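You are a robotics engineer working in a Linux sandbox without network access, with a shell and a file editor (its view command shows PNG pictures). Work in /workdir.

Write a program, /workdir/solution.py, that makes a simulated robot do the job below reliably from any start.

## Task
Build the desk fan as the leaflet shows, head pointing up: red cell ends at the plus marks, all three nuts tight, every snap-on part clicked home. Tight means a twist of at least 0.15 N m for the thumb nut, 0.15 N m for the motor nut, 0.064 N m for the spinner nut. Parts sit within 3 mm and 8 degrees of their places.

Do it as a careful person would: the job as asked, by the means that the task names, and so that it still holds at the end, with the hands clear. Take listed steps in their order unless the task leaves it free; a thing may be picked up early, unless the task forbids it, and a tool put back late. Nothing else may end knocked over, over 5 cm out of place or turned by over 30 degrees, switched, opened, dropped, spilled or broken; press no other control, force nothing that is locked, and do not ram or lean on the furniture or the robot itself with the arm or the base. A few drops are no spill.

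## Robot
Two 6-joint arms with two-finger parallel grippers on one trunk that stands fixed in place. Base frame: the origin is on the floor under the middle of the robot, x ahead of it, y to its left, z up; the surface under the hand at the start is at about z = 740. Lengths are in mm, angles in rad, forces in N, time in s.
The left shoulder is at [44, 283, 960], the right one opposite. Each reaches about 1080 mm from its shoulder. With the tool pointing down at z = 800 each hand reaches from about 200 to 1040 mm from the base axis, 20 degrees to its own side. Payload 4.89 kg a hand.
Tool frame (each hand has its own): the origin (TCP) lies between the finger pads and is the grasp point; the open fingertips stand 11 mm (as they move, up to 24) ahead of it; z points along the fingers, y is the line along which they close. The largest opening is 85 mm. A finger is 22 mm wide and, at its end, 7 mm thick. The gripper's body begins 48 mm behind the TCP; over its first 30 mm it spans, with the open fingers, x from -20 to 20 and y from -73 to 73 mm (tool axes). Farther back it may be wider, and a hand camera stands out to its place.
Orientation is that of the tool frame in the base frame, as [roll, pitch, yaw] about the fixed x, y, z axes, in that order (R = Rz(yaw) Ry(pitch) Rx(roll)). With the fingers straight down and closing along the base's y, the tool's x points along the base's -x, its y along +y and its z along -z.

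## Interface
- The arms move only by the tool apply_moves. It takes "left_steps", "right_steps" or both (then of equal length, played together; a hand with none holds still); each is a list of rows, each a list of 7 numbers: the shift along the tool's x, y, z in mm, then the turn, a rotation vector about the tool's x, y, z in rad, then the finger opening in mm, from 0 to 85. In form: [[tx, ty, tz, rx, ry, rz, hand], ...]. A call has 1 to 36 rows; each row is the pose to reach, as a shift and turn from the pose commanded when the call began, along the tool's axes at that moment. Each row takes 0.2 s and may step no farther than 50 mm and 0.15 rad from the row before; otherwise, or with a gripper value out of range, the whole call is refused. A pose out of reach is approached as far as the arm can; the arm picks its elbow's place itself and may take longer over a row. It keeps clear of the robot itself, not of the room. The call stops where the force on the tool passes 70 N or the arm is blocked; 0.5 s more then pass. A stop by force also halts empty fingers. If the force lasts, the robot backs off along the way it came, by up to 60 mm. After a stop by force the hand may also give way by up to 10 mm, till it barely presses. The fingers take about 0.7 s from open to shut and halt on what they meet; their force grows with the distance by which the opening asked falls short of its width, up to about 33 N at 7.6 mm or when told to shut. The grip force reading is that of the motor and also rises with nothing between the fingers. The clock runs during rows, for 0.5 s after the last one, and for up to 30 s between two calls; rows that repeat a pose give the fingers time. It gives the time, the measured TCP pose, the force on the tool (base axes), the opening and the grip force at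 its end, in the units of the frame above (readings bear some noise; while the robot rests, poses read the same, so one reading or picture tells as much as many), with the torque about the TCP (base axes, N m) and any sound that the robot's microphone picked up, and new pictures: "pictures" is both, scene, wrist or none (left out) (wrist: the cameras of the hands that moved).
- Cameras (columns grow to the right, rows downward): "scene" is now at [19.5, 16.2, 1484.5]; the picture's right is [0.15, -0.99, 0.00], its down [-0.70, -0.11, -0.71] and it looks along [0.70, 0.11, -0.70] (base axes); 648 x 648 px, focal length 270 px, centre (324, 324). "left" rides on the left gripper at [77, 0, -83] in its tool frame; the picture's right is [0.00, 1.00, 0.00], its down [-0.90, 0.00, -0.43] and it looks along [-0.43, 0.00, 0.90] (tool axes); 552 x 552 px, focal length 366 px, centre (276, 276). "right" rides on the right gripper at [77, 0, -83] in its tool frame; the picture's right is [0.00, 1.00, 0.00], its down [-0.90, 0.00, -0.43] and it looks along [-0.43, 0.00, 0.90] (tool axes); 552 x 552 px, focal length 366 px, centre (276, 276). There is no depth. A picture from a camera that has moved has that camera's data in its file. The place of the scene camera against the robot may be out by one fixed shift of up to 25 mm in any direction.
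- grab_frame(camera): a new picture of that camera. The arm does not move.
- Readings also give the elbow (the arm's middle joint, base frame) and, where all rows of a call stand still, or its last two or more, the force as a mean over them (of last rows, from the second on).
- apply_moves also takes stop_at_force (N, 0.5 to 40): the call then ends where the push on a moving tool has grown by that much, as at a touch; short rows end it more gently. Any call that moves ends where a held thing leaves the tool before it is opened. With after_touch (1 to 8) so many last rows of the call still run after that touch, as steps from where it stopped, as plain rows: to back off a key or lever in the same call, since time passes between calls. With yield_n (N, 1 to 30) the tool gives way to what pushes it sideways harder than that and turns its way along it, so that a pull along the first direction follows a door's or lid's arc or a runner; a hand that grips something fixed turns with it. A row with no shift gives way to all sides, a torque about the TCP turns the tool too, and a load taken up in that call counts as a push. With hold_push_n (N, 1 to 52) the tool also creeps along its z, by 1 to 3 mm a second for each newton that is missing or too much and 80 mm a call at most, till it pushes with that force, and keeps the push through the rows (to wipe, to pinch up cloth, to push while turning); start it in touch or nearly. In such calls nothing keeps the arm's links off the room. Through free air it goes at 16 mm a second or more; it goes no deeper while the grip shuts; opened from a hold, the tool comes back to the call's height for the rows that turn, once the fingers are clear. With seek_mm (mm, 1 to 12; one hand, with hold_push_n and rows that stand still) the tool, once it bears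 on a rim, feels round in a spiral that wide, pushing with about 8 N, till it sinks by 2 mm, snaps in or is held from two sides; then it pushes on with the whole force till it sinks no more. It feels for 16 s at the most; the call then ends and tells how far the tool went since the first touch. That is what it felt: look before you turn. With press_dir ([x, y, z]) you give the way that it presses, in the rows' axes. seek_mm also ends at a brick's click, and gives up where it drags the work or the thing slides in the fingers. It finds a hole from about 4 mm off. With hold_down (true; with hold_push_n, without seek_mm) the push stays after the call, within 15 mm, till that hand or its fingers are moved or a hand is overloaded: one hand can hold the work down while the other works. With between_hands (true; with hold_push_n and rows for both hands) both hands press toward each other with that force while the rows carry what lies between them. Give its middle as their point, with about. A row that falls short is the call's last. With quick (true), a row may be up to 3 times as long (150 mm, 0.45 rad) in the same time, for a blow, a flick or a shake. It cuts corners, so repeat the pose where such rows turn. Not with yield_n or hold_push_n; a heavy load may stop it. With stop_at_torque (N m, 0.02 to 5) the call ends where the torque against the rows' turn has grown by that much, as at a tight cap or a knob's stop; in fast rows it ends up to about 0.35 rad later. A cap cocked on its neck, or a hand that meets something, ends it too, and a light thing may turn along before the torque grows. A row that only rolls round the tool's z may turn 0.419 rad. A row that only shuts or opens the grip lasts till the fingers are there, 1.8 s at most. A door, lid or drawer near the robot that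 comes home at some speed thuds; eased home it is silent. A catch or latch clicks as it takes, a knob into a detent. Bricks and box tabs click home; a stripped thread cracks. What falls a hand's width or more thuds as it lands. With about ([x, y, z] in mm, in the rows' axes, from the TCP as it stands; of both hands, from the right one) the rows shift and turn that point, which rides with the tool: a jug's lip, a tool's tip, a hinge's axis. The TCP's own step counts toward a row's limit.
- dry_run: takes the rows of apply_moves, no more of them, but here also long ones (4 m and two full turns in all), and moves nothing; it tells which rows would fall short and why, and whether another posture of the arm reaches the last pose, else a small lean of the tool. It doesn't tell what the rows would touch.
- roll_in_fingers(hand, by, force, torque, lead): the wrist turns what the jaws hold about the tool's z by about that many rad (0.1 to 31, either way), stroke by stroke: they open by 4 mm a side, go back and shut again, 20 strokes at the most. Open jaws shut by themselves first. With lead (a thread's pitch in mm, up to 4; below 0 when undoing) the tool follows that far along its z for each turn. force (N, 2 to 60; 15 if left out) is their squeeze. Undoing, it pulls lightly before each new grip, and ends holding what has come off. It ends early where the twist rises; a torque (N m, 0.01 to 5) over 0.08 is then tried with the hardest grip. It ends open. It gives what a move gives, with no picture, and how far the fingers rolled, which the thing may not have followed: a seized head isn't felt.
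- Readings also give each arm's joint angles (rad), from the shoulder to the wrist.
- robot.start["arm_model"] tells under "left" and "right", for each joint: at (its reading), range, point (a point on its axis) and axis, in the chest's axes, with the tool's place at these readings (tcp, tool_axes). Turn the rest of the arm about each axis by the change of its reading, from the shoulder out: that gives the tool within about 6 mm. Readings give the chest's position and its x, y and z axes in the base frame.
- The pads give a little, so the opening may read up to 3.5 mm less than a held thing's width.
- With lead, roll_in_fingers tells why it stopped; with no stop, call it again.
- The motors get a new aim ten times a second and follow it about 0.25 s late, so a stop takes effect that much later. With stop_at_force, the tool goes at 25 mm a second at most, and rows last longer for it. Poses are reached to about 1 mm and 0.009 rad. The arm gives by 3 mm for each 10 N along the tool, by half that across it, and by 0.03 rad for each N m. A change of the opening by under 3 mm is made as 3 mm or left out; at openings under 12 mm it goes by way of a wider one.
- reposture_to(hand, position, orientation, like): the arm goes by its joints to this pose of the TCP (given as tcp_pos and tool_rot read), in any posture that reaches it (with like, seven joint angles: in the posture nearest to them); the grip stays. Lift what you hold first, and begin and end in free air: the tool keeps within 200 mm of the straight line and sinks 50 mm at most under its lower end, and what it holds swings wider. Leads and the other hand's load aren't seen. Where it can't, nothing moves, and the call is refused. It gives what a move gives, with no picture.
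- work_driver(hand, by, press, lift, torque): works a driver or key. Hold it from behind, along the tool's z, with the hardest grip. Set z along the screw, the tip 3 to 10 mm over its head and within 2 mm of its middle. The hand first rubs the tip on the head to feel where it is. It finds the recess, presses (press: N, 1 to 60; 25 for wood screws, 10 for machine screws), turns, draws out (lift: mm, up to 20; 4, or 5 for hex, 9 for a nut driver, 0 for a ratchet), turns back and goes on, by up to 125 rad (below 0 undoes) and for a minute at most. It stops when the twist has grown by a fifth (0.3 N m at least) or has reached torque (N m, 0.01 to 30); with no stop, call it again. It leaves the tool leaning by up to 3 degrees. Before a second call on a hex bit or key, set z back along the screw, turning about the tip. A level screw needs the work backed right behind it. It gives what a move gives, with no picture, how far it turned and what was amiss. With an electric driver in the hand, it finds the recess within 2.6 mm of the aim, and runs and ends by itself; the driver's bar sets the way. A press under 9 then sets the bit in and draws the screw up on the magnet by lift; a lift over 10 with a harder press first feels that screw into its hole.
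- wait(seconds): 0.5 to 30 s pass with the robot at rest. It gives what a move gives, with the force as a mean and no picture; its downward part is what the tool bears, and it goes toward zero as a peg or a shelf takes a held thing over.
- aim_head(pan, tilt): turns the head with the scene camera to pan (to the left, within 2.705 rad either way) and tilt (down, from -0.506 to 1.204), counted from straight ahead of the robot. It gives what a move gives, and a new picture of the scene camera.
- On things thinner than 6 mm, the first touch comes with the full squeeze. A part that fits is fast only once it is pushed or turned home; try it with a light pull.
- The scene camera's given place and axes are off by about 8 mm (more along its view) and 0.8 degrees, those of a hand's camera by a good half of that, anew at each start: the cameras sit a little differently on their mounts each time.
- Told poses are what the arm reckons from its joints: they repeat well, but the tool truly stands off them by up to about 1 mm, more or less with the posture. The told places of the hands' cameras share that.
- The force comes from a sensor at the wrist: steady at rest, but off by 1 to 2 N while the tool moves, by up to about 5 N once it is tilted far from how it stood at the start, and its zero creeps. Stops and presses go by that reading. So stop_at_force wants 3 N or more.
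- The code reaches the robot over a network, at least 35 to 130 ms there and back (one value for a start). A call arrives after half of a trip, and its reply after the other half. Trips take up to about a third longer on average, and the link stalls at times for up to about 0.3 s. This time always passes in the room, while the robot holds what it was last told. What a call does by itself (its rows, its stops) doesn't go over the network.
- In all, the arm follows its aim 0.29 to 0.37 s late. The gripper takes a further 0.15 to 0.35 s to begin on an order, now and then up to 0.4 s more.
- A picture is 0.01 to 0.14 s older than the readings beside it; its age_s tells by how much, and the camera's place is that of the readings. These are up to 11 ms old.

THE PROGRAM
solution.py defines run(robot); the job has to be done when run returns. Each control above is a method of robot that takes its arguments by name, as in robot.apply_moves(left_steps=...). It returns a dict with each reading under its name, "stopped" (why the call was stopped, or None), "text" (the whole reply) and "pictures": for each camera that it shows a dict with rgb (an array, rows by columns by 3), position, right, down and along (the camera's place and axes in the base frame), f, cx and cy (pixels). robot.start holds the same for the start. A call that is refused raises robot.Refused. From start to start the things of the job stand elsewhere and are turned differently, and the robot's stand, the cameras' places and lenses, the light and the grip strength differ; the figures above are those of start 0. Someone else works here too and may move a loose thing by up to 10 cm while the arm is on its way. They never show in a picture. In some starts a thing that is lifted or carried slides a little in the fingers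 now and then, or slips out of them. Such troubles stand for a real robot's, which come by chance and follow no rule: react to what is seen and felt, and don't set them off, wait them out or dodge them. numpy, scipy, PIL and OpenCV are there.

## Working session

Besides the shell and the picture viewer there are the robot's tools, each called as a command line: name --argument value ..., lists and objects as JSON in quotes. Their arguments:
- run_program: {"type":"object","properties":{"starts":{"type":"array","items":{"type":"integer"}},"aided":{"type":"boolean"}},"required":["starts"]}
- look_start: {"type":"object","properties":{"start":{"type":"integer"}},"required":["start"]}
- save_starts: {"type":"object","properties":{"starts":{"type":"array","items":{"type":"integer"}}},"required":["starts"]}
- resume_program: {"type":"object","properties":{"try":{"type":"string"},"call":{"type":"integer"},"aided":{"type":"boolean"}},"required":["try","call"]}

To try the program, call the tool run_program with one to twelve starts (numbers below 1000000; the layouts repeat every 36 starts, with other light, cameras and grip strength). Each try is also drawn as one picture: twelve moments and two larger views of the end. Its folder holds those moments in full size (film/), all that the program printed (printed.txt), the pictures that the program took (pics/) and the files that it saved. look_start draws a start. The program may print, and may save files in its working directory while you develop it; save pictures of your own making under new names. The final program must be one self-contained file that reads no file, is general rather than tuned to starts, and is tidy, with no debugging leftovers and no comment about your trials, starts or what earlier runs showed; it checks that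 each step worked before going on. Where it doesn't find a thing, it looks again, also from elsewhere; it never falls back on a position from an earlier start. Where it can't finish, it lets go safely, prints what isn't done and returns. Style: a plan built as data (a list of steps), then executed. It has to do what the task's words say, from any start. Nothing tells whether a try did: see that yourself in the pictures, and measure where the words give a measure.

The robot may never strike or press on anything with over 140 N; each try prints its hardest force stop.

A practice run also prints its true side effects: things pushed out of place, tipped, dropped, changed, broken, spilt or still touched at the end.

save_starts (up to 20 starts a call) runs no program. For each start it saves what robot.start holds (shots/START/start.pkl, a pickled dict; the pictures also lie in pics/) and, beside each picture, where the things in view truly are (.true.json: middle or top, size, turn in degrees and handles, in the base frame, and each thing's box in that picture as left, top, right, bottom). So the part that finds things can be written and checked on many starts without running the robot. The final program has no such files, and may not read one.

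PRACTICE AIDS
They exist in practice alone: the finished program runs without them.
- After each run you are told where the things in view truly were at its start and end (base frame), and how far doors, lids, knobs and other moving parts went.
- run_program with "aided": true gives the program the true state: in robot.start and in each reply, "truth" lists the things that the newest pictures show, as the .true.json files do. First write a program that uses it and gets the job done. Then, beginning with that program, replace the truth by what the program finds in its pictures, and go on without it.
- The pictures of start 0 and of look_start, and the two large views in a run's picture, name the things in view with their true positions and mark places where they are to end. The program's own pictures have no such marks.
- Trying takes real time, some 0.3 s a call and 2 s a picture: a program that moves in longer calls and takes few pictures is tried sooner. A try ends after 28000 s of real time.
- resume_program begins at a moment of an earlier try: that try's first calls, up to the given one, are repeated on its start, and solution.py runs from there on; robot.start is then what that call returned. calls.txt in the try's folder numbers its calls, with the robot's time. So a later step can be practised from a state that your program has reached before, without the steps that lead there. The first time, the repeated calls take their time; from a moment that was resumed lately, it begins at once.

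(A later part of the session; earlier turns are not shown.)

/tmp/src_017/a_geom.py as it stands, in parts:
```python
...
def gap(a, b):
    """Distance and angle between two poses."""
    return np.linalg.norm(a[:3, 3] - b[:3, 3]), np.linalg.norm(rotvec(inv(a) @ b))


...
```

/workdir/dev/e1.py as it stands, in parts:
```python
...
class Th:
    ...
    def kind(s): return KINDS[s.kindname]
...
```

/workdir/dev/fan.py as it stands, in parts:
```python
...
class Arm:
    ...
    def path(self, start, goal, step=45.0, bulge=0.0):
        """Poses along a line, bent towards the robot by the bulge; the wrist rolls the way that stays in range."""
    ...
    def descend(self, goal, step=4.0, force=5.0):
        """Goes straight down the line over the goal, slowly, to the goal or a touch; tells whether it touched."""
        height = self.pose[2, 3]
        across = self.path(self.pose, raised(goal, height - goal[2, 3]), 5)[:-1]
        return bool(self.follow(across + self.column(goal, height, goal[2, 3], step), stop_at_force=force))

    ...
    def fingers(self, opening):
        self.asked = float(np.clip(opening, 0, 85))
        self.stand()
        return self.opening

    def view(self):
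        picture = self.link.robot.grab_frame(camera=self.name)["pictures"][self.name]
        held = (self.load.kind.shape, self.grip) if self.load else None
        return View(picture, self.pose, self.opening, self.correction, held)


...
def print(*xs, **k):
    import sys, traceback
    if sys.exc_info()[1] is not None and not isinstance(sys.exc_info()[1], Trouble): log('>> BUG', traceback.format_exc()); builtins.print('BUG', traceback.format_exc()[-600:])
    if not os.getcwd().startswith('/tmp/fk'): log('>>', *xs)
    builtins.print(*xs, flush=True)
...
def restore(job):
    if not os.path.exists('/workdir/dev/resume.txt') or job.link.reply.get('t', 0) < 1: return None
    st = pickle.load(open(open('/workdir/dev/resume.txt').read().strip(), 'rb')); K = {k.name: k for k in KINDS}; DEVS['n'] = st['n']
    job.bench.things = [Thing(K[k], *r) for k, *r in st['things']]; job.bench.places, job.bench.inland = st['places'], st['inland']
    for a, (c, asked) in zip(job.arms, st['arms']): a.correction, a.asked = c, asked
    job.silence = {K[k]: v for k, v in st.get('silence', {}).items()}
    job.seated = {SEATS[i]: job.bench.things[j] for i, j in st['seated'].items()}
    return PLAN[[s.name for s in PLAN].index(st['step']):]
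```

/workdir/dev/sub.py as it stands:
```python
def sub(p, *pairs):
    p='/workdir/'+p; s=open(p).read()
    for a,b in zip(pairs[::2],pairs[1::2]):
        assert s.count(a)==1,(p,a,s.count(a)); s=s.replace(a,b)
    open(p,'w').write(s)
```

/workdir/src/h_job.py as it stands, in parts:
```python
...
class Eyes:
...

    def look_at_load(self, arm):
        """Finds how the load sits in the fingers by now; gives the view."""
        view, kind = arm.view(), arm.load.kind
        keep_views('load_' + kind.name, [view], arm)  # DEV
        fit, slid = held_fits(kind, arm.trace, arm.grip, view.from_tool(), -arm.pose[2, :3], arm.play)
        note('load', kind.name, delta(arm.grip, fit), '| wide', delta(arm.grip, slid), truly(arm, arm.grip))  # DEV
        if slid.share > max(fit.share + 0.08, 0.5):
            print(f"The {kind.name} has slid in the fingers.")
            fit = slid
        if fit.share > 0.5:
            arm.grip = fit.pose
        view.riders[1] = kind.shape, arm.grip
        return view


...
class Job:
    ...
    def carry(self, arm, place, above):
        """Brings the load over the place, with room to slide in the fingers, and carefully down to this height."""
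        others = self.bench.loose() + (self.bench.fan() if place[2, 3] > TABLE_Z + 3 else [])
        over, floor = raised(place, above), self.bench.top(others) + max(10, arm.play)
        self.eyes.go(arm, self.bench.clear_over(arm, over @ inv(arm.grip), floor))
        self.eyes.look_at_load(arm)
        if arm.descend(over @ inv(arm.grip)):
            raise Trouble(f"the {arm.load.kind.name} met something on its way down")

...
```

```bash
cd /workdir; cat > /tmp/ed5.py <<'E'
import sys; sys.path.insert(0,'/workdir/dev')
from sub import sub
sub('src/h_job.py',
'''    def look_at_load(self, arm):
        """Finds how the load sits in the fingers by now; gives the view."""''','''    def look_at_load(self, arm, least=0.0):
        """Finds how the load sits in the fingers by now, if it has shifted by the least or more; gives the view."""''',
"""        if slid.share > max(fit.share + 0.08, 0.5):
            print(f"The {kind.name} has slid in the fingers.")
            fit = slid
        if fit.share > 0.5:
            arm.grip = fit.pose
""","""        fit = slid if slid.share > fit.share + 0.08 else fit
        if fit.share > 0.5 and gap(fit.pose, arm.grip)[0] >= least:
            arm.grip = fit.pose
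            if fit is slid:
                print(f"The {kind.name} has shifted in the fingers.")
""",
"""        self.eyes.look_at_load(arm)
        if arm.descend(over""","""        self.eyes.look_at_load(arm, 4)
        if arm.descend(over""")
E
python3 /tmp/ed5.py; cat src/a_geom.py; cat dev/build.sh
```

```text
"""Builds the desk fan of the leaflet with two arms, by model-based vision and touch."""
import copy
import math
from collections import Counter
from contextlib import contextmanager
from dataclasses import dataclass
from functools import cached_property, lru_cache, reduce
from itertools import chain, islice, product

import cv2
import numpy as np
from scipy import ndimage
from scipy.spatial import ConvexHull, cKDTree
from scipy.spatial.transform import Rotation

TABLE_Z = 740.0
HANDS = ("left", "right")
UP = np.array([0.0, 0.0, 1.0])
TURN = 2 * math.pi


# --------------------------------------------------------------------------- frames

def frame(position=(0, 0, 0), rotation=None):
    """A 4 x 4 pose."""
    pose = np.eye(4)
    pose[:3, 3] = position
    if rotation is not None:
        pose[:3, :3] = rotation
    return pose


def rot(vector):
    return cv2.Rodrigues(np.asarray(vector, float))[0]


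def rotvec(matrix):
    return Rotation.from_matrix(matrix[:3, :3]).as_rotvec()


def upright(x=0.0, y=0.0, z=0.0, yaw=0.0):
    return frame((x, y, z), rot((0, 0, yaw)))


def turned(x=0.0, y=0.0, z=0.0):
    return frame(rotation=rot((x, y, z)))


def inv(pose):
    return frame(-pose[:3, :3].T @ pose[:3, 3], pose[:3, :3].T)


def apply(pose, points):
    return np.asarray(points, float) @ pose[:3, :3].T + pose[:3, 3]


def shifted(pose, by):
    """The pose moved along the axes of the frame that it is given in."""
    return frame(pose[:3, 3] + by, pose[:3, :3])


def nudged(pose, step):
    """The pose moved and turned about its own origin, along the outer frame's axes."""
    return frame(pose[:3, 3] + step[:3], rot(step[3:]) @ pose[:3, :3])


def raised(pose, by):
    return shifted(pose, by * UP)


def levelled(pose):
    return upright(*pose[:3, 3], yaw_of(pose))


def yaw_of(pose):
    return math.atan2(pose[1, 0], pose[0, 0])


def tilt_of(pose):
    return math.acos(np.clip(pose[2, 2], -1, 1))


def wrap(angle, period=TURN):
    return (angle + period / 2) % period - period / 2


def unit(vector):
    return np.asarray(vector, float) / np.linalg.norm(vector)


def cross(a, b):
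    return np.array([a[1] * b[2] - a[2] * b[1], a[2] * b[0] - a[0] * b[2], a[0] * b[1] - a[1] * b[0]])


def gap(a, b):
    """Distance and angle between two poses."""
    return np.linalg.norm(a[:3, 3] - b[:3, 3]), np.linalg.norm(rotvec(inv(a) @ b))


# --------------------------------------------------------------------------- shapes

class Shape:
    """A thing's sharp edges and round outlines, for fitting, and its solids, for hiding and clearance."""

    def __init__(self, laid=None):
        self.laid = np.eye(4) if laid is None else laid
        self.unlaid = inv(self.laid)
        self.points, self.tangents = np.zeros((0, 3)), np.zeros((0, 3))
        self.outlines = np.zeros((0, 4))
        self.tubes, self.boxes = np.zeros((0, 6)), np.zeros((0, 6))

    def edge(self, points, tangents):
        self.points = np.vstack([self.points, points])
        self.tangents = np.vstack([self.tangents, tangents])
        return self

    def circle(self, r, z, x=0.0, y=0.0, n=48, span=(0.0, TURN)):
        a = span[0] + (np.arange(n) + 0.5) / n * (span[1] - span[0])
        return self.edge(np.c_[x + r * np.cos(a), y + r * np.sin(a), np.full(n, z)],
                         np.c_[-np.sin(a), np.cos(a), np.zeros(n)])

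    def line(self, a, b, n=8):
        a, b = np.array(a, float), np.array(b, float)
        t = (np.arange(n)[:, None] + 1.0) / (n + 1)
        return self.edge(a + t * (b - a), np.tile(unit(b - a), (n, 1)))

    def rect(self, x0, x1, y0, y1, z, nx=8, ny=8):
        for y in (y0, y1):
            self.line((x0, y, z), (x1, y, z), nx)
        for x in (x0, x1):
            self.line((x, y0, z), (x, y1, z), ny)
        return self

    def outline(self, r, z0, z1, x=0.0, y=0.0, n=6):
        """The two sides of an upright cylinder, which depend on where it is seen from."""
        z = z0 + (np.arange(n) + 1.0) / (n + 1) * (z1 - z0)
        self.outlines = np.vstack([self.outlines, np.c_[np.full(n, x), np.full(n, y), z, np.full(n, r)]])
        return self

    def tube(self, r_in, r_out, z0, z1, x=0.0, y=0.0):
        self.tubes = np.vstack([self.tubes, [x, y, r_in, r_out, z0, z1]])
        return self

    def box(self, x0, x1, y0, y1, z0, z1):
        self.boxes = np.vstack([self.boxes, [min(x0, x1), min(y0, y1), z0, max(x0, x1), max(y0, y1), z1]])
        return self

    @cached_property
    def telling(self):
        """The shape without the edges that look the same at every turn."""
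        shape = copy.copy(self)
        if np.allclose(self.laid, np.eye(4)):
            keep = (np.abs((self.points * self.tangents)[:, :2].sum(1)) > 1e-6) | (np.abs(self.tangents[:, 2]) > 0.5)
            shape.points, shape.tangents = self.points[keep], self.tangents[keep]
            shape.outlines = self.outlines[self.outlines[:, :2].any(1)]
        return shape

    @cached_property
    def cloud(self):
        """Points all over the solids' faces and the edges."""
        step, points = max(4.5, np.abs(self.boxes).max(initial=0) / 25), [self.points]

        def along(a, b):
            return np.linspace(a, b, math.ceil((b - a) / step) + 1)

        for box in self.boxes:
            grid = np.stack(np.meshgrid(*map(along, box[:3], box[3:])), -1).reshape(-1, 3)
            points.append(grid[(grid[:, :2] == box[:2]).any(1) | (grid == box[3:]).any(1)])
        for x, y, r_in, r_out, z0, z1 in self.tubes:
            for r in along(r_in, r_out):
                a = np.linspace(0, TURN, math.ceil(TURN * r / step) + 5)[1:]
                points += [np.c_[x + r * np.cos(a), y + r * np.sin(a), np.full(len(a), z)]
                           for z in (along(z0, z1) if r == r_out else (z1,))]
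        return apply(self.laid, np.vstack(points))

    @cached_property
    def draped(self):
        """The cloud with a skirt under all that juts out over the base, as no hand can come down there either."""
        rim = self.cloud[np.hypot(*self.cloud[:, :2].T) > 71]
        rim = rim[np.unique(np.rint(rim[:, :2] / 5), axis=0, return_index=True)[1]]
        return np.vstack([self.cloud] + [rim - drop * UP for drop in range(0, 130, 12)])

    @cached_property
    def extent(self):
        return self.cloud.min(0), self.cloud.max(0)

    @cached_property
    def middle(self):
        return sum(self.extent) / 2

    @cached_property
    def hull(self):
        return self.cloud[ConvexHull(self.cloud).vertices]

    def lowest(self, pose):
        return (self.hull @ pose[2, :3]).min() + pose[2, 3]

    def resting(self, attitude):
        """The pose in which the shape, turned so, lies at height 0 with its middle over the origin."""
        turn = frame(rotation=attitude[:3, :3])
        return shifted(turn, (*-apply(turn, self.middle)[:2], -self.lowest(turn)))

    @cached_property
    def looks(self):
        """Edge points about the middle and their directions, as seen from every tenth degree all round."""
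        table = np.zeros((2, 19, 36, 56, 3), np.float32)
        for i, j in np.ndindex(19, 36):
            outward = rot((0, 0, j * TURN / 36)) @ rot((0, i * TURN / 36, 0)) @ UP
            points, tangents = self.edges(self.middle + 280 * outward)
            poor = self.hides(points, self.middle + 280 * outward, -0.25) | (np.abs(tangents @ outward) > 0.93)
            good = np.flatnonzero(poor == poor.min())
            picks = good[np.linspace(0, len(good) - 1, 56).astype(int)]
            table[:, i, j] = points[picks] - self.middle, tangents[picks]
        return table

    def edges(self, eye):
        """Edge points and their directions as seen from the eye (all in the thing's own frame)."""
        eye = apply(self.unlaid, eye)
        points, tangents = [self.points], [self.tangents]
        if len(self.outlines):
            centre, r = self.outlines[:, :3], self.outlines[:, 3]
            towards = eye[:2] - centre[:, :2]
            heading = np.arctan2(towards[:, 1], towards[:, 0])
            spread = np.arccos(np.clip(r / np.maximum(np.hypot(*towards.T), 1e-6), 0, 1))
            for a in (heading + spread, heading - spread):
                points.append(centre + np.c_[r * np.cos(a), r * np.sin(a), 0 * a])
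                tangents.append(np.tile(UP, (len(a), 1)))
        return apply(self.laid, np.vstack(points)), np.vstack(tangents) @ self.laid[:3, :3].T

    def hides(self, points, eye, grow):
        """Which points the solids, grown by so much, hide from the eye."""
        points = apply(self.unlaid, points)
        ray = apply(self.unlaid, eye) - points
        ray[np.abs(ray) < 1e-9] = 1e-9
        hidden = np.zeros(len(points), bool)
        if len(self.boxes):
            a = (self.boxes[:, None, :3] - grow - points) / ray
            b = (self.boxes[:, None, 3:] + grow - points) / ray
            enter, leave = np.minimum(a, b).max(2), np.maximum(a, b).min(2)
            hidden |= (np.maximum(enter, 0) < np.minimum(leave, 1)).any(0)
        if len(self.tubes):
            x, y, r_in, r_out, z0, z1 = self.tubes.T[:, :, None]
            px, py = points[:, 0] - x, points[:, 1] - y
            flat = ray[:, 0] ** 2 + ray[:, 1] ** 2
            nearest = -(px * ray[:, 0] + py * ray[:, 1]) / flat
            miss = px ** 2 + py ** 2 - nearest ** 2 * flat
            outer = np.sqrt(np.maximum((r_out + grow) ** 2 - miss, 0) / flat)
            bore = np.where(r_in > 0, np.maximum(r_in - grow, 0), 0)
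            inner = np.sqrt(np.maximum(bore ** 2 - miss, 0) / flat)
            a, b = (z0 - grow - points[:, 2]) / ray[:, 2], (z1 + grow - points[:, 2]) / ray[:, 2]
            enter = np.maximum(np.maximum(np.minimum(a, b), nearest - outer), 0)
            leave = np.minimum(np.minimum(np.maximum(a, b), nearest + outer), 1)
            hidden |= ((enter < leave) & ((enter < nearest - inner) | (leave > nearest + inner))).any(0)
        return hidden

    def distance(self, points):
        """How far each point is from the solids; negative inside."""
        points = apply(self.unlaid, points)
        best = np.full(len(points), np.inf)
        if len(self.boxes):
            q = np.maximum(self.boxes[:, None, :3] - points, points - self.boxes[:, None, 3:])
            best = np.minimum(best, (np.linalg.norm(np.maximum(q, 0), axis=2) + np.minimum(q.max(2), 0)).min(0))
        if len(self.tubes):
            x, y, r_in, r_out, z0, z1 = self.tubes.T[:, :, None]
            r = np.hypot(points[:, 0] - x, points[:, 1] - y)
            a = np.maximum(np.where(r_in > 0, r_in - r, -np.inf), r - r_out)
            b = np.maximum(z0 - points[:, 2], points[:, 2] - z1)
            outside = np.hypot(np.maximum(a, 0), np.maximum(b, 0))
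            best = np.minimum(best, (outside + np.minimum(np.maximum(a, b), 0)).min(0))
        return best


class Group:
    """Shapes at fixed poses, which are fitted as one."""

    def __init__(self, members):
        self.members = list(members)

    @property
    def telling(self):
        return Group((shape if math.hypot(*pose[:2, 3]) > 5 else shape.telling, pose) for shape, pose in self.members)

    def edges(self, eye):
        parts = [(pose, *shape.edges(apply(inv(pose), eye))) for shape, pose in self.members]
        return (np.vstack([apply(pose, points) for pose, points, _ in parts]),
                np.vstack([tangents @ pose[:3, :3].T for pose, _, tangents in parts]))

    def hides(self, points, eye, grow):
        hidden = np.zeros(len(points), bool)
        for shape, pose in self.members:
            hidden[~hidden] = shape.hides(apply(inv(pose), points[~hidden]), apply(inv(pose), eye), grow)
        return hidden
#!/bin/bash
# build.sh: dev build (with hooks); build.sh final: the clean file
cd /workdir; cat src/[a-z]_*.py dev/hooks.py > dev/fan.py
if [ "$1" = final ]; then cat src/[a-z]_*.py | grep -v '# DEV$' > solution.py; else cp dev/fan.py solution.py; fi
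```

```bash
cd /workdir; cat src/f_find.py src/f_hunt.py
```

```text
# --------------------------------------------------------------------------- finding things on the table

class Chart:
    """The colours that some views show over a stretch of the table, as maps seen from above."""
    STEP = 2.5

    def __init__(self, views, low, high):
        self.views, self.low = views, np.array(low, float)
        self.size = tuple(int(n) for n in (np.array(high) - low) / self.STEP)
        self.layers, self.worths = {}, {}

    def warp(self, view, picture, level):
        plane = np.array([[self.STEP, 0, self.low[0]], [0, self.STEP, self.low[1]], [0, 0, TABLE_Z + level], [0, 0, 1]])
        lens = np.array([[view.f, 0, view.centre[0]], [0, view.f, view.centre[1]], [0, 0, 2]])
        return cv2.warpPerspective(picture, lens @ (inv(view.pose) @ plane)[:3], self.size,
                                   flags=cv2.INTER_LINEAR | cv2.WARP_INVERSE_MAP)

    def layer(self, colour, height):
        """Where this colour is at this height. Bare table needs to show in one view only."""
        level = 6 * round(height / 6)
        if (colour, level) not in self.layers:
            if colour == "table":
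                shares = (self.warp(v, v.colours[colour] * (v.worth > 0.1), level) for v in self.views)
                layer = reduce(np.maximum, shares)
            else:
                if level not in self.worths:
                    self.worths[level] = (sum(self.warp(v, v.worth, level) for v in self.views) + 0.02).astype("f2")
                layer = sum(self.warp(v, v.colours[colour] * v.worth, level) for v in self.views) / self.worths[level]
            self.layers[colour, level] = np.pad(layer.astype(np.uint8), 92)
        return self.layers[colour, level]

    @cached_property
    def bench(self):
        """The places that lie well within the table's edges."""
        labels, _ = ndimage.label(ndimage.binary_opening(self.layer("table", 0)[92:-92, 92:-92] > 128, iterations=3))
        mask = np.zeros(labels.shape, np.uint8)
        if labels.any():
            largest = (labels == np.bincount(labels[labels > 0]).argmax()).astype(np.uint8)
            cv2.fillConvexPoly(mask, cv2.convexHull(cv2.findNonZero(largest)), 1)
        return cv2.erode(mask, np.ones((9, 9), np.uint8))

    def likeness(self, kind):
        """For each place, how well the kind's colours fit there (0 to 1), and the turn at which they do."""
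        columns, rows = self.size
        best, turns = np.zeros((rows, columns), np.float32), np.zeros((rows, columns), np.float32)
        for yaw in kind.turns(7):
            score, turn = np.ones((rows, columns), np.float32), rot((0, 0, yaw))
            for floor, group in zip((0.0, 0.3, 0.4), kind.probes):
                total = np.zeros((rows, columns), np.uint16)
                for point, colour in group:
                    i, j = np.rint((turn @ point)[:2] / self.STEP).astype(int) + 92
                    total += self.layer(colour, point[2])[j:j + rows, i:i + columns]
                score *= np.float32(floor) + total * np.float32((1 - floor) / 255 / len(group))
            turns[score > best] = yaw
            np.maximum(best, score, out=best)
        return best * self.bench, turns

    def proposals(self, kind, taken):
        """Poses of the kind that are clear of the things taken, the likeliest first."""
        score, turns = self.likeness(kind)
        j, i = np.nonzero(score > 0.1)
        places = np.c_[self.low + self.STEP * np.c_[i, j], np.full(len(i), TABLE_Z)]
        for thing in taken:
            score[j, i] *= ~thing.excludes(kind, places)
        floor = max(0.1, 0.25 * score.max())
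        for _ in range(60):
            j, i = np.unravel_index(score.argmax(), score.shape)
            if score[j, i] < floor:
                return
            yield upright(*(self.low + self.STEP * np.array([i, j])), TABLE_Z, turns[j, i])
            cv2.circle(score, (int(i), int(j)), int(max(0.6 * kind.radius, 10) / self.STEP), 0, -1)


def clashes(thing, other):
    """Whether two things would take up the same room."""
    small, large = sorted((thing, other), key=lambda t: t.kind.radius)
    return bool(large.excludes(small.kind, small.position[None])[0])


def nearest_views(views, pose, kind, most=3):
    """The views that show the place best."""
    ring = apply(pose, [(x * kind.radius, y * kind.radius, 10) for x, y in ((0, 0), (1, 0), (-1, 0), (0, 1), (0, -1))])
    merits = [v.shows(ring).mean() ** 2 / np.linalg.norm(v.eye - ring[0]) ** 2 for v in views]
    return [views[k] for k in np.argsort(merits)[::-1][:most] if merits[k] > 0]


def mark_match(marks, pose, views, blockers):
    """How well these coloured points agree with the views (0 to 1)."""
    points, shares = apply(pose, [point for point, _ in marks]), []
    for view in views:
        pixels = np.rint(view.project(points) / 2).astype(int)
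        shares += [view.colours[colour][y, x] / 255
                   for (x, y), (_, colour), seen in zip(pixels, marks, view.shows(points, blockers)) if seen]
    return np.mean(shares) if shares else 0.5


def colour_match(kind, pose, views, blockers):
    """How well the colours on the thing and of its marks agree with the views (0 to 1)."""
    return math.prod(floor + (1 - floor) * mark_match(group, pose, views, blockers)
                     for floor, group in zip((0.0, 0.4), kind.probes[::2]))


def merit_of(kind, fit, views, blockers):
    match = colour_match(kind, fit.pose, views, blockers) if tilt_of(fit.pose) < 0.6 else 0.8
    return fit.share * min(1, fit.count / 25) * (0.25 + 0.75 * match)


def best_turn(kind, fit, views, blockers):
    """Tries the thing at all its turns, going by the edges that tell them apart."""
    pixel = min(np.linalg.norm(view.eye - fit.pose[:3, 3]) / view.f for view in views)
    yaws, near = kind.turns(1.2 * pixel), ladder(0.7, 0.7)
    poses = pose_grid(fit.pose, near, near, turns=about_z(yaws))
    scores = edge_scores(kind.shape.telling, poses, views, blockers, fit.pose).reshape(len(yaws), -1).max(1)
    peaks = np.flatnonzero(scores == ndimage.maximum_filter1d(scores, 9, mode="wrap"))
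    starts = [*yaws[peaks[np.argsort(-scores[peaks])[:3]]], 0, kind.period / 2]
    fits = [refine(kind.shape, fit.pose @ turned(z=yaw), views, kind.leeway(5, 0.5, 0.003), blockers, (3, 2, 1.5, 1.5))
            for yaw in starts]
    return max(fits, key=lambda f: merit_of(kind, f, views, blockers)
               * (0.5 + share_at(kind.shape.telling, f.pose, views, blockers)))


def belly_down(pose):
    """A cell's pose, rolled about its length till its z is as steep as can be."""
    return pose @ frame((0, 0, 9)) @ turned(x=math.atan2(-pose[2, 1], pose[2, 2])) @ frame((0, 0, -9))


def sloping_cell(fit, views, blockers):
    """A cell may lie with one end on its holder."""
    slopes, near = [fit.pose[:3, 1] * a for a in ladder(0.24, 0.04)], ladder(3, 1)
    other = search(CELL.shape, pose_grid(fit.pose, near, near, ladder(4, 1), slopes), views, CELL.leeway(5, 4, 0.15),
                   blockers, 2)
    other.pose = belly_down(other.pose)
    return other if other.share > fit.share + 0.1 else fit


def settle(kind, pose, views, blockers, span):
    """Fits a thing that lies on the table within the span of this pose, at any turn; gives the fit and its merit."""
    pixel = min(np.linalg.norm(view.eye - pose[:3, 3]) / view.f for view in views)
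    pose, leeway = upright(*pose[:2, 3], TABLE_Z, yaw_of(pose)), kind.leeway(5, 0.5, 0.003)
    wobble = ladder(8 / kind.radius, 2 * pixel / kind.radius) if kind.period else [0]
    shifts = ladder(span, 1.6 * pixel)
    fits = [search(kind.shape, pose_grid(pose @ turned(z=flip), shifts, shifts, [rest], about_z(wobble)), views,
                   leeway, blockers, 2) for rest, flip in product(kind.rests, FLATS[:1 + (kind is TRAY)])]
    fit = max(fits, key=lambda f: f.share - 0.1 * (f.pose[2, 3] > TABLE_Z + 2.5))
    if kind.period and fit.share > 0.2:
        fit = best_turn(kind, fit, views, blockers)
    if kind is CELL and len(views) > 1:
        fit = sloping_cell(fit, views, blockers)
    return fit, merit_of(kind, fit, views, blockers)


def choose(offers, wanted, known):
    """The best set of offers that are wanted and clash with nothing, with their merits."""
    offers = sorted((offer for offer in offers if offer[0] > 0.3 and not any(clashes(offer[1], t) for t in known)),
                    key=lambda offer: -offer[0])
    clash, sets = lru_cache(maxsize=None)(clashes), [{}]
    for first in offers:
        sets.append({})
        for merit, thing in [first] + offers:
            missing = wanted.count(thing.kind) - sum(other.kind is thing.kind for other in sets[-1])
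            if missing and not any(thing is other or clash(thing, other) for other in sets[-1]):
                sets[-1][thing] = merit
                thing.rivals = [(round(m, 2), t.kind.name) for m, t in offers if t is not thing and (t.kind is thing.kind or gap(t.pose, thing.pose)[0] < 15) and m > .2]  # DEV
    return max(sets, key=lambda chosen: sum((merit - 0.3) ** 2 for merit in chosen.values()))


def pins_on(tray, views):
    """Likely poses of a pin that stands on the holder, where its colour does not tell."""
    near, shifts = nearest_views(views, tray.pose, TRAY), ladder(56, 1.0)
    poses = pose_grid(tray.pose, shifts, shifts, [PIN.rests[1]])
    scores = edge_scores(PIN.shape, poses, near, seen_at=shifted(tray.pose, 9 * UP))
    for _ in range(3 if near else 0):
        best = poses[scores.argmax()]
        scores[np.linalg.norm(poses[:, :3, 3] - best[:3, 3], axis=1) < 9] = 0
        yield best


def find_things(chart, wanted, known):
    """Looks for things of the wanted kinds on the chart, large ones first; gives those found."""
    views, found = chart.views, [Thing(LEAFLET, pose) for pose in islice(chart.proposals(LEAFLET, []), LEAFLET in wanted)]
    wanted = [kind for kind in wanted if kind is not LEAFLET]
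    for least, most in ((50, math.inf), (10, 50), (0, 10)):
        taken, offers, chosen = known + found, [], {}
        sources = {k: chart.proposals(k, taken) for k in dict.fromkeys(wanted) if least < k.radius <= most}
        if PIN in sources:
            sources[PIN] = chain(islice(sources[PIN], 6), *(pins_on(t, views) for t in taken if t.kind is TRAY),
                                 sources[PIN])
        for attempt in range(4):
            sure = [thing for thing, merit in chosen.items() if merit > 0.55]
            for kind, source in sources.items():
                lacking = wanted.count(kind) - sum(thing.kind is kind for thing in sure)
                free = (pose for pose in source if not any(clashes(Thing(kind, pose), t) for t in sure))
                doubtful = [thing.pose for thing in chosen if (thing.kind is kind and thing not in sure)
                            or {thing.kind, kind} == {KNOB, SPINNER_NUT}]
                for pose in [*islice(free, lacking and lacking + (1 if least == 50 else 2)), *doubtful * (attempt == 1)]:
                    near = nearest_views(views, pose, kind)
                    if near:
                        blockers = [t.solid for t in taken if gap(t.pose, pose)[0] < 150 + t.kind.radius]
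                        fit, merit = settle(kind, pose, near, blockers, 6 + min(kind.radius, 90) / 20)
                        offers.append((merit, Thing(kind, fit.pose)))
            chosen = choose(offers, wanted, taken)
        found += chosen
    return found


# --------------------------------------------------------------------------- finding a thing that fell

DICE = np.random.default_rng(0)
VIVID = {"gold", "red", "blue"}
SQUARE = Rotation.from_rotvec(math.pi / 2 * np.array([(0, 0, 0), (0, 0, 0), (2, 0, 0), (1, 0, 0), (-1, 0, 0),
                                                      (0, 1, 0), (0, -1, 0)])).as_matrix()


def random_turns(spreads):
    return Rotation.from_rotvec(DICE.normal(size=(len(spreads), 3)) * spreads).as_matrix()


def tolerant(maps, slack):
    """Edge maps that forgive a miss of so many pixels and count for less in clutter."""
    if slack:
        disc = cv2.getStructuringElement(cv2.MORPH_ELLIPSE, (2 * slack + 1,) * 2)
        maps = [cv2.GaussianBlur(cv2.dilate(m, disc), (0, 0), 0.6 * slack) for m in maps]
    return np.array([cv2.addWeighted(m, 1, cv2.blur(m, (41, 41)), -0.6, 0) for m in maps])


class Hunt:
    """Looks for a thing that may lie any way up, on the table or on other things, by breeding guesses.

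    A guess is the pose of the thing's middle."""

    def __init__(self, kind, views, things, places):
        self.kind, self.views, self.things = kind, views, things
        cloud = DICE.permutation(kind.shape.cloud - kind.shape.middle).astype(np.float32)
        self.size = np.linalg.norm(cloud, axis=1).max()
        self.hull, self.flesh = DICE.permutation(kind.shape.hull - kind.shape.middle)[:120], 0.85 * cloud[:24]
        self.tree = cKDTree(np.vstack([thing.cloud for thing in things]))
        self.supports = np.vstack([np.c_[places, np.full(len(places), TABLE_Z)]]
                                  + [thing.cloud[::4] for thing in things if thing.kind is not LEAFLET])
        hues = {colour for _, colour in kind.tells}
        beacon = [point - kind.shape.middle for point, colour in kind.tells if colour in VIVID]
        self.patches = [(points, [self.novelty(view, colours) for view in views]) for points, colours in (
            (self.flesh, (hues | {kind.colour}) - {None, "dim"}), (np.float32(beacon), hues & VIVID)) if colours]
        self.depths = [self.depth(view) for view in views]

    def depth(self, view):
        """How far off the known things are at every eighth pixel."""
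        points, depth = apply(inv(view.pose), self.tree.data), np.full(np.array(view.rgb.shape[:2]) // 8 + 1, 1e4)
        points = points[points[:, 2] > 10]
        np.minimum.at(depth, view.cells(points, 8), points[:, 2])
        return ndimage.grey_opening(depth, 3)

    def in_sight(self, k, places):
        """At which of these places the thing shows in that view."""
        view, points = self.views[k], apply(inv(self.views[k].pose), places)
        return view.shows(places) & (points[:, 2] < self.depths[k][view.cells(points, 8)] + self.size + 25)

    def novelty(self, view, hues):
        """Where the view shows these colours, less so on known things of those colours."""
        share = np.minimum(sum(view.colours[hue] / np.float32(255) for hue in hues), 1)
        novel = share.copy()
        for thing in sorted(self.things, key=lambda thing: thing.top):
            outline = cv2.convexHull(np.rint(view.project(thing.cloud) / 2).astype(np.int32))
            mask = cv2.fillConvexPoly(np.zeros(share.shape, np.uint8), outline, 1) > 0
            if mask.any():
                novel[mask] = share[mask] * (1 - 0.85 * share[mask].mean())
        return novel

    def in_pixels(self, view, length):
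        return length * view.f / (view.eye[2] - TABLE_Z - 15)

    def scores(self, guesses, slack):
        """How well each guess agrees with the views' edges and colours; large things seldom turn over."""
        edges, count, *colours = np.zeros((4, len(guesses)))
        for k, view in enumerate(self.views):
            seen = self.in_sight(k, guesses[:, :3, 3])
            if not seen.any():
                continue
            maps = tolerant(view.edge_maps, round(self.in_pixels(view, slack)))
            for some in np.array_split(np.flatnonzero(seen), seen.sum() // 3000 + 1):
                poses = (inv(view.pose) @ guesses[some]).astype(np.float32)
                x, y, z = -(poses[:, None, :3, 3] @ poses[:, :3, :3])[:, 0].T
                i, j = np.rint(np.arctan2([np.hypot(x, y), y], [z, x]) * 36 / TURN).astype(int)
                edges[some] += edge_clarity(view, maps, poses, *self.kind.shape.looks[:, i, j])
                for total, (points, shares) in zip(colours, self.patches):
                    points = points @ poses[:, :3, :3].transpose(0, 2, 1) + poses[:, None, :3, 3]
                    total[some] += shares[k][view.cells(points, 2)].mean(1)
            count += seen
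        body, beacon = colours / np.maximum(count, 1)
        likelihood = 1 + 0.3 * (self.size > 50) * guesses[:, 2, 2]
        return likelihood * edges / np.maximum(count, 1.5) * (0.25 + body + beacon)

    def rested(self, centres, turns):
        """Guesses that lie on the table, or above it where another thing may bear them."""
        guesses = np.tile(np.eye(4), (len(turns), 1, 1))
        guesses[:, :3, :3], guesses[:, :3, 3] = turns, centres
        lying = TABLE_Z - np.matmul(turns[:, 2], self.hull.T, dtype=np.float32).min(1)
        borne = self.tree.query(centres, distance_upper_bound=self.size + 2)[0] < math.inf
        guesses[:, 2, 3] = np.maximum(lying, borne * centres[:, 2])
        return guesses

    def first_guesses(self, pose, span, points, shares):
        """Guesses with these points where their colour shows: square to the table, as the thing fell, or any way up."""
        count, spread = 60000 // len(self.patches), np.linalg.norm(points.std(0))
        away = np.linalg.norm((self.supports - apply(pose, self.kind.shape.middle))[:, :2], axis=1)
        odds = (away <= max(span, away.min())) * (1 + 8 * np.exp(-(away / 25) ** 2))
        spots = DICE.choice(self.supports, 4 * count, p=odds / odds.sum())
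        spots += DICE.normal(0, [5 + 0.2 * self.size] * 2 + [0.2 * self.size], spots.shape) + 0.45 * self.size * UP
        total, views = np.full((2, len(spots)), 1e-3)
        for k, view in enumerate(self.views):
            seen, blurred = self.in_sight(k, spots), cv2.GaussianBlur(shares[k], (0, 0), self.in_pixels(view, spread / 4))
            total += seen * blurred[view.cells(apply(inv(view.pose), spots), 2)]
            views += seen
        odds = (total / np.maximum(views, 1.5)) ** 4 + 1e-12
        turns = Rotation.from_rotvec(DICE.uniform(0, TURN, (count, 1)) * UP).as_matrix() @ DICE.choice(SQUARE, count)
        turns[::6] = pose[:3, :3]
        turns = random_turns(DICE.choice([0.03, 0.2, 0.8], (count, 1))) @ turns
        return self.rested(DICE.choice(spots, count, p=odds / odds.sum()) - turns @ points.mean(0), turns)

    def best_of(self, guesses, scores, most):
        """The best guesses that differ from each other."""
        guesses = guesses[np.argsort(-scores)[:5000]]
        traits = np.c_[guesses[:, :3, 3] / self.size, 0.7 * guesses[:, :3, :3] @ self.kind.shape.laid[:3, 2]]
        if self.kind.period and self.kind is not CELL:
            traits = np.c_[traits, 0.4 * (guesses[:, :3, None, 0] * guesses[:, None, :3, 0]).reshape(-1, 9)]
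        alive, kept = np.ones(len(guesses), bool), []
        while alive.any() and len(kept) < most:
            kept.append(alive.argmax())
            alive[alive] = np.linalg.norm(traits[alive] - traits[kept[-1]], axis=1) > 0.3
        return guesses[kept]

    def judged(self, guess):
        """The merit of the guess and the thing's pose, once it is drawn onto the edges."""
        kind, shape = self.kind, self.kind.shape
        near = [t for t in self.things if math.dist(t.position[:2], guess[:2, 3]) < t.kind.radius + self.size + 70]
        views, blockers = nearest_views(self.views, guess, kind), [thing.solid for thing in near]
        if not views or any(t.kind is kind and math.dist(t.centre, guess[:3, 3]) < min(self.size, 14) for t in near):
            return 0.0, guess
        fit = refine(shape, guess @ frame(-shape.middle), views, [3, 3, 3, 0.15, 0.15, 0.15], blockers, (3, 2, 1.5, 1.5))
        guess = fit.pose @ frame(shape.middle)
        points = np.vstack([apply(fit.pose, shape.cloud), apply(guess, self.flesh)])
        room = min([thing.distance(points).min() for thing in near] + [points[:, 2].min() - TABLE_Z])
        merit = math.sqrt(fit.share * self.scores(guess[None], 0.5)[0]) * (fit.count / 300) ** 0.2
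        if kind.tells:
            merit *= 0.6 + 0.4 * mark_match(kind.tells, fit.pose, views, blockers + [(shape, fit.pose)])
        return merit * (0.3 + 0.7 * ramp(abs(room), 9, 1.5)), belly_down(fit.pose) if kind is CELL else fit.pose

    def finds(self, pose, span):
        """Likely poses of the thing within the span of where it fell, with their merits, the best first."""
        guesses = np.vstack([self.first_guesses(pose, span, *patch) for patch in self.patches])
        slack = min(0.1 * self.size, 4)
        scores = self.scores(guesses, slack)
        for lines in (800, 400, 200, 100, 60, 60, 60, 60, 40, 40):
            parents = np.repeat(self.best_of(guesses, scores, lines), 40, axis=0)
            steps = DICE.uniform(0.5, 3, (len(parents), 1)) * max(slack, 0.4)
            steps[::40] = 0
            guesses = self.rested(parents[:, :3, 3] + DICE.normal(0, steps * [0.6, 0.6, 1]),
                                  random_turns(steps / self.size) @ parents[:, :3, :3])
            scores = self.scores(guesses, slack).reshape(-1, 40)
            guesses, scores, slack = guesses[scores.argmax(1) + 40 * np.arange(len(scores))], scores.max(1), 0.77 * slack
        return sorted(map(self.judged, self.best_of(guesses, scores, 12)), key=lambda find: -find[0])
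```

```bash
cd /workdir; grep -ho "heard: [a-z, ]*" runs/01[678]_start*/log.txt | sort | uniq -c; dev/build.sh final; awk 'length>120{print FILENAME": "FNR": "length}' solution.py | wc -l; for f in src/*.py; do grep -v '# DEV$' $f | awk -v f=$f 'length>120{print f": "$0}'; done; cat > dev/unused.py <<'E'
import ast,collections,re
src=open('/workdir/solution.py').read(); t=ast.parse(src)
uses=collections.Counter([n.id for n in ast.walk(t) if isinstance(n,ast.Name) and isinstance(n.ctx,ast.Load)]+[n.attr for n in ast.walk(t) if isinstance(n,ast.Attribute) and isinstance(n.ctx,ast.Load)])
for n in ast.walk(t):
    if isinstance(n,(ast.FunctionDef,ast.ClassDef)) and not uses[n.name] and not n.name.startswith('__'): print('unused def',n.name)
    if isinstance(n,ast.alias) and not uses[(n.asname or n.name).split('.')[0]]: print('unused import',n.name)
    if isinstance(n,ast.Name) and isinstance(n.ctx,ast.Store) and not uses[n.id] and n.id!='_': print('unused name',n.id,n.lineno)
    if isinstance(n,ast.Attribute) and isinstance(n.ctx,ast.Store) and not uses[n.attr]: print('unused attr',n.attr,n.lineno)
    if isinstance(n,ast.FunctionDef):
        loads={m.id for m in ast.walk(n) if isinstance(m,ast.Name) and isinstance(m.ctx,ast.Load)}
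        for v in {m.id for m in ast.walk(n) if isinstance(m,ast.Name) and isinstance(m.ctx,ast.Store)}|{a.arg for a in n.args.args}:
            if v not in loads and v not in ('_','self'): print('unused local',n.name,v)
print(len(src.splitlines()),'lines')
E
python3 dev/unused.py; grep -h "twists" runs/018_start4[0-3]/log.txt | cut -c1-200
```

```text
    237 heard: snap
      5 heard: snap, snap
     13 heard: thud
      8 heard: thud 
      1 heard: thud, thud
12
src/e_kinds.py:             (Grip(18.2, 7.2, FLATS, (-21, 21)), Grip(18.2, 4, FLATS, fitting=False), Grip(64.6, 6, CROSS, fitting=False)),
src/f_find.py:     views, found = chart.views, [Thing(LEAFLET, pose) for pose in islice(chart.proposals(LEAFLET, []), LEAFLET in wanted)]
src/f_find.py:                 for pose in [*islice(free, lacking and lacking + (1 if least == 50 else 2)), *doubtful * (attempt == 1)]:
src/f_hunt.py:             seen, blurred = self.in_sight(k, spots), cv2.GaussianBlur(shares[k], (0, 0), self.in_pixels(view, spread / 4))
src/f_hunt.py:         fit = refine(shape, guess @ frame(-shape.middle), views, [3, 3, 3, 0.15, 0.15, 0.15], blockers, (3, 2, 1.5, 1.5))
src/f_hunt.py:             guesses, scores, slack = guesses[scores.argmax(1) + 40 * np.arange(len(scores))], scores.max(1), 0.77 * slack
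src/g_room.py:         """The easiest way to a spare place from which the thing can be brought to one of the places, with both costs."""
src/g_room.py:                 then = Bench(self.arms, [moved] + [t for t in self.things if t is not thing]).choose([moved], places, leans)
src/h_job.py:         near = [t for t in self.bench.loose() if math.dist(t.centre[:2], place) < t.kind.radius + thing.kind.radius + 45]
src/h_job.py:         fit = refine(thing.kind.shape, levelled(thing.pose), views, leeway, self.bench.around(thing), (2, 1.5, 1.5), place)
src/h_job.py:             if any(self.move_nearer(thing, places, seat.leans, choice) for thing in ([choice.thing] if choice else things)):
src/h_job.py:         sits = (merit > 0.3 and math.hypot(*off[:2, 3]) < 2.2 + thing.fast and off[2, 3] < slack + 2.2 and tilt_of(off) < 0.1
unused def run
unused local snap goal
unused local screw stroke
unused local press_both thing
unused name stroke 2362
2554 lines
  [335] twists [0.0, 0.03, 0.05, 0.07, 0.08, 0.17, 0.13, 0.14, 0.14, 0.18, 0.19, 0.23, 0.23, 0.29] zero 0.04 F[-3.9 -3.5 15.6] T[-0.07  0.11  0.33]
  [578] twists [0.0, 0.12, 0.25, 0.33] zero 0.01 F[-3.4 -3.1 17. ] T[-0.14  0.06  0.34]
  [693] twists [0.0, 0.1, 0.1, 0.1, 0.14] zero -0.00 F[-3.8  1.4 15.5] T[0.01 0.07 0.14]
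  [342] twists [0.0, 0.06, 0.1, 0.11, 0.12, 0.14, 0.13, 0.16, 0.18, 0.21, 0.18, 0.23, 0.21, 0.25, 0.22, 0.22, 0.2, 0.23, 0.22, 0.15, 0.16, 0.08, 0.09, 0.17, 0.39] zero -0.02 F[-1.4  1.6 15.7] T[0.   0
  [536] twists [0.0, 0.14, 0.18, 0.21, 0.32] zero -0.03 F[-3.5 -2.1 16.1] T[-0.11  0.05  0.29]
  [652] twists [0.0, 0.12, 0.12, 0.12, 0.03, 0.18] zero -0.04 F[-2.7  1.3 14.9] T[-0.09  0.11  0.14]
  [353] twists [0.0, 0.06, 0.06, 0.09, 0.12, 0.13, 0.12, 0.16, 0.16, 0.17, 0.2, 0.2, 0.23, 0.24, 0.33] zero -0.02 F[-5.1  0.8 16.7] T[0.12 0.17 0.31]
  [548] twists [0.0, 0.17, 0.31] zero -0.02 F[-3.8  0.3 15.3] T[0.02 0.12 0.29]
  [656] twists [0.0, 0.1, 0.1, 0.12, 0.21] zero -0.02 F[-3.6  0.9 17.8] T[0.07 0.21 0.19]
  [344] twists [0.0, 0.05, 0.06, 0.11, 0.09, 0.01, 0.13, 0.16, 0.18, 0.15, 0.2, 0.18, 0.23, 0.19, 0.21, 0.22, 0.22, 0.24, 0.26] zero -0.02 F[-1.5  0.  15.7] T[ 0.06 -0.11  0.24]
  [538] twists [0.0, 0.09, 0.28] zero 0.00 F[-0.7 -2.1 15.3] T[0.05 0.   0.28]
  [660] twists [0.0, 0.11, 0.11, 0.1, 0.2] zero -0.01 F[-3.3 -0.6 13.6] T[ 0.25 -0.13  0.19]
```

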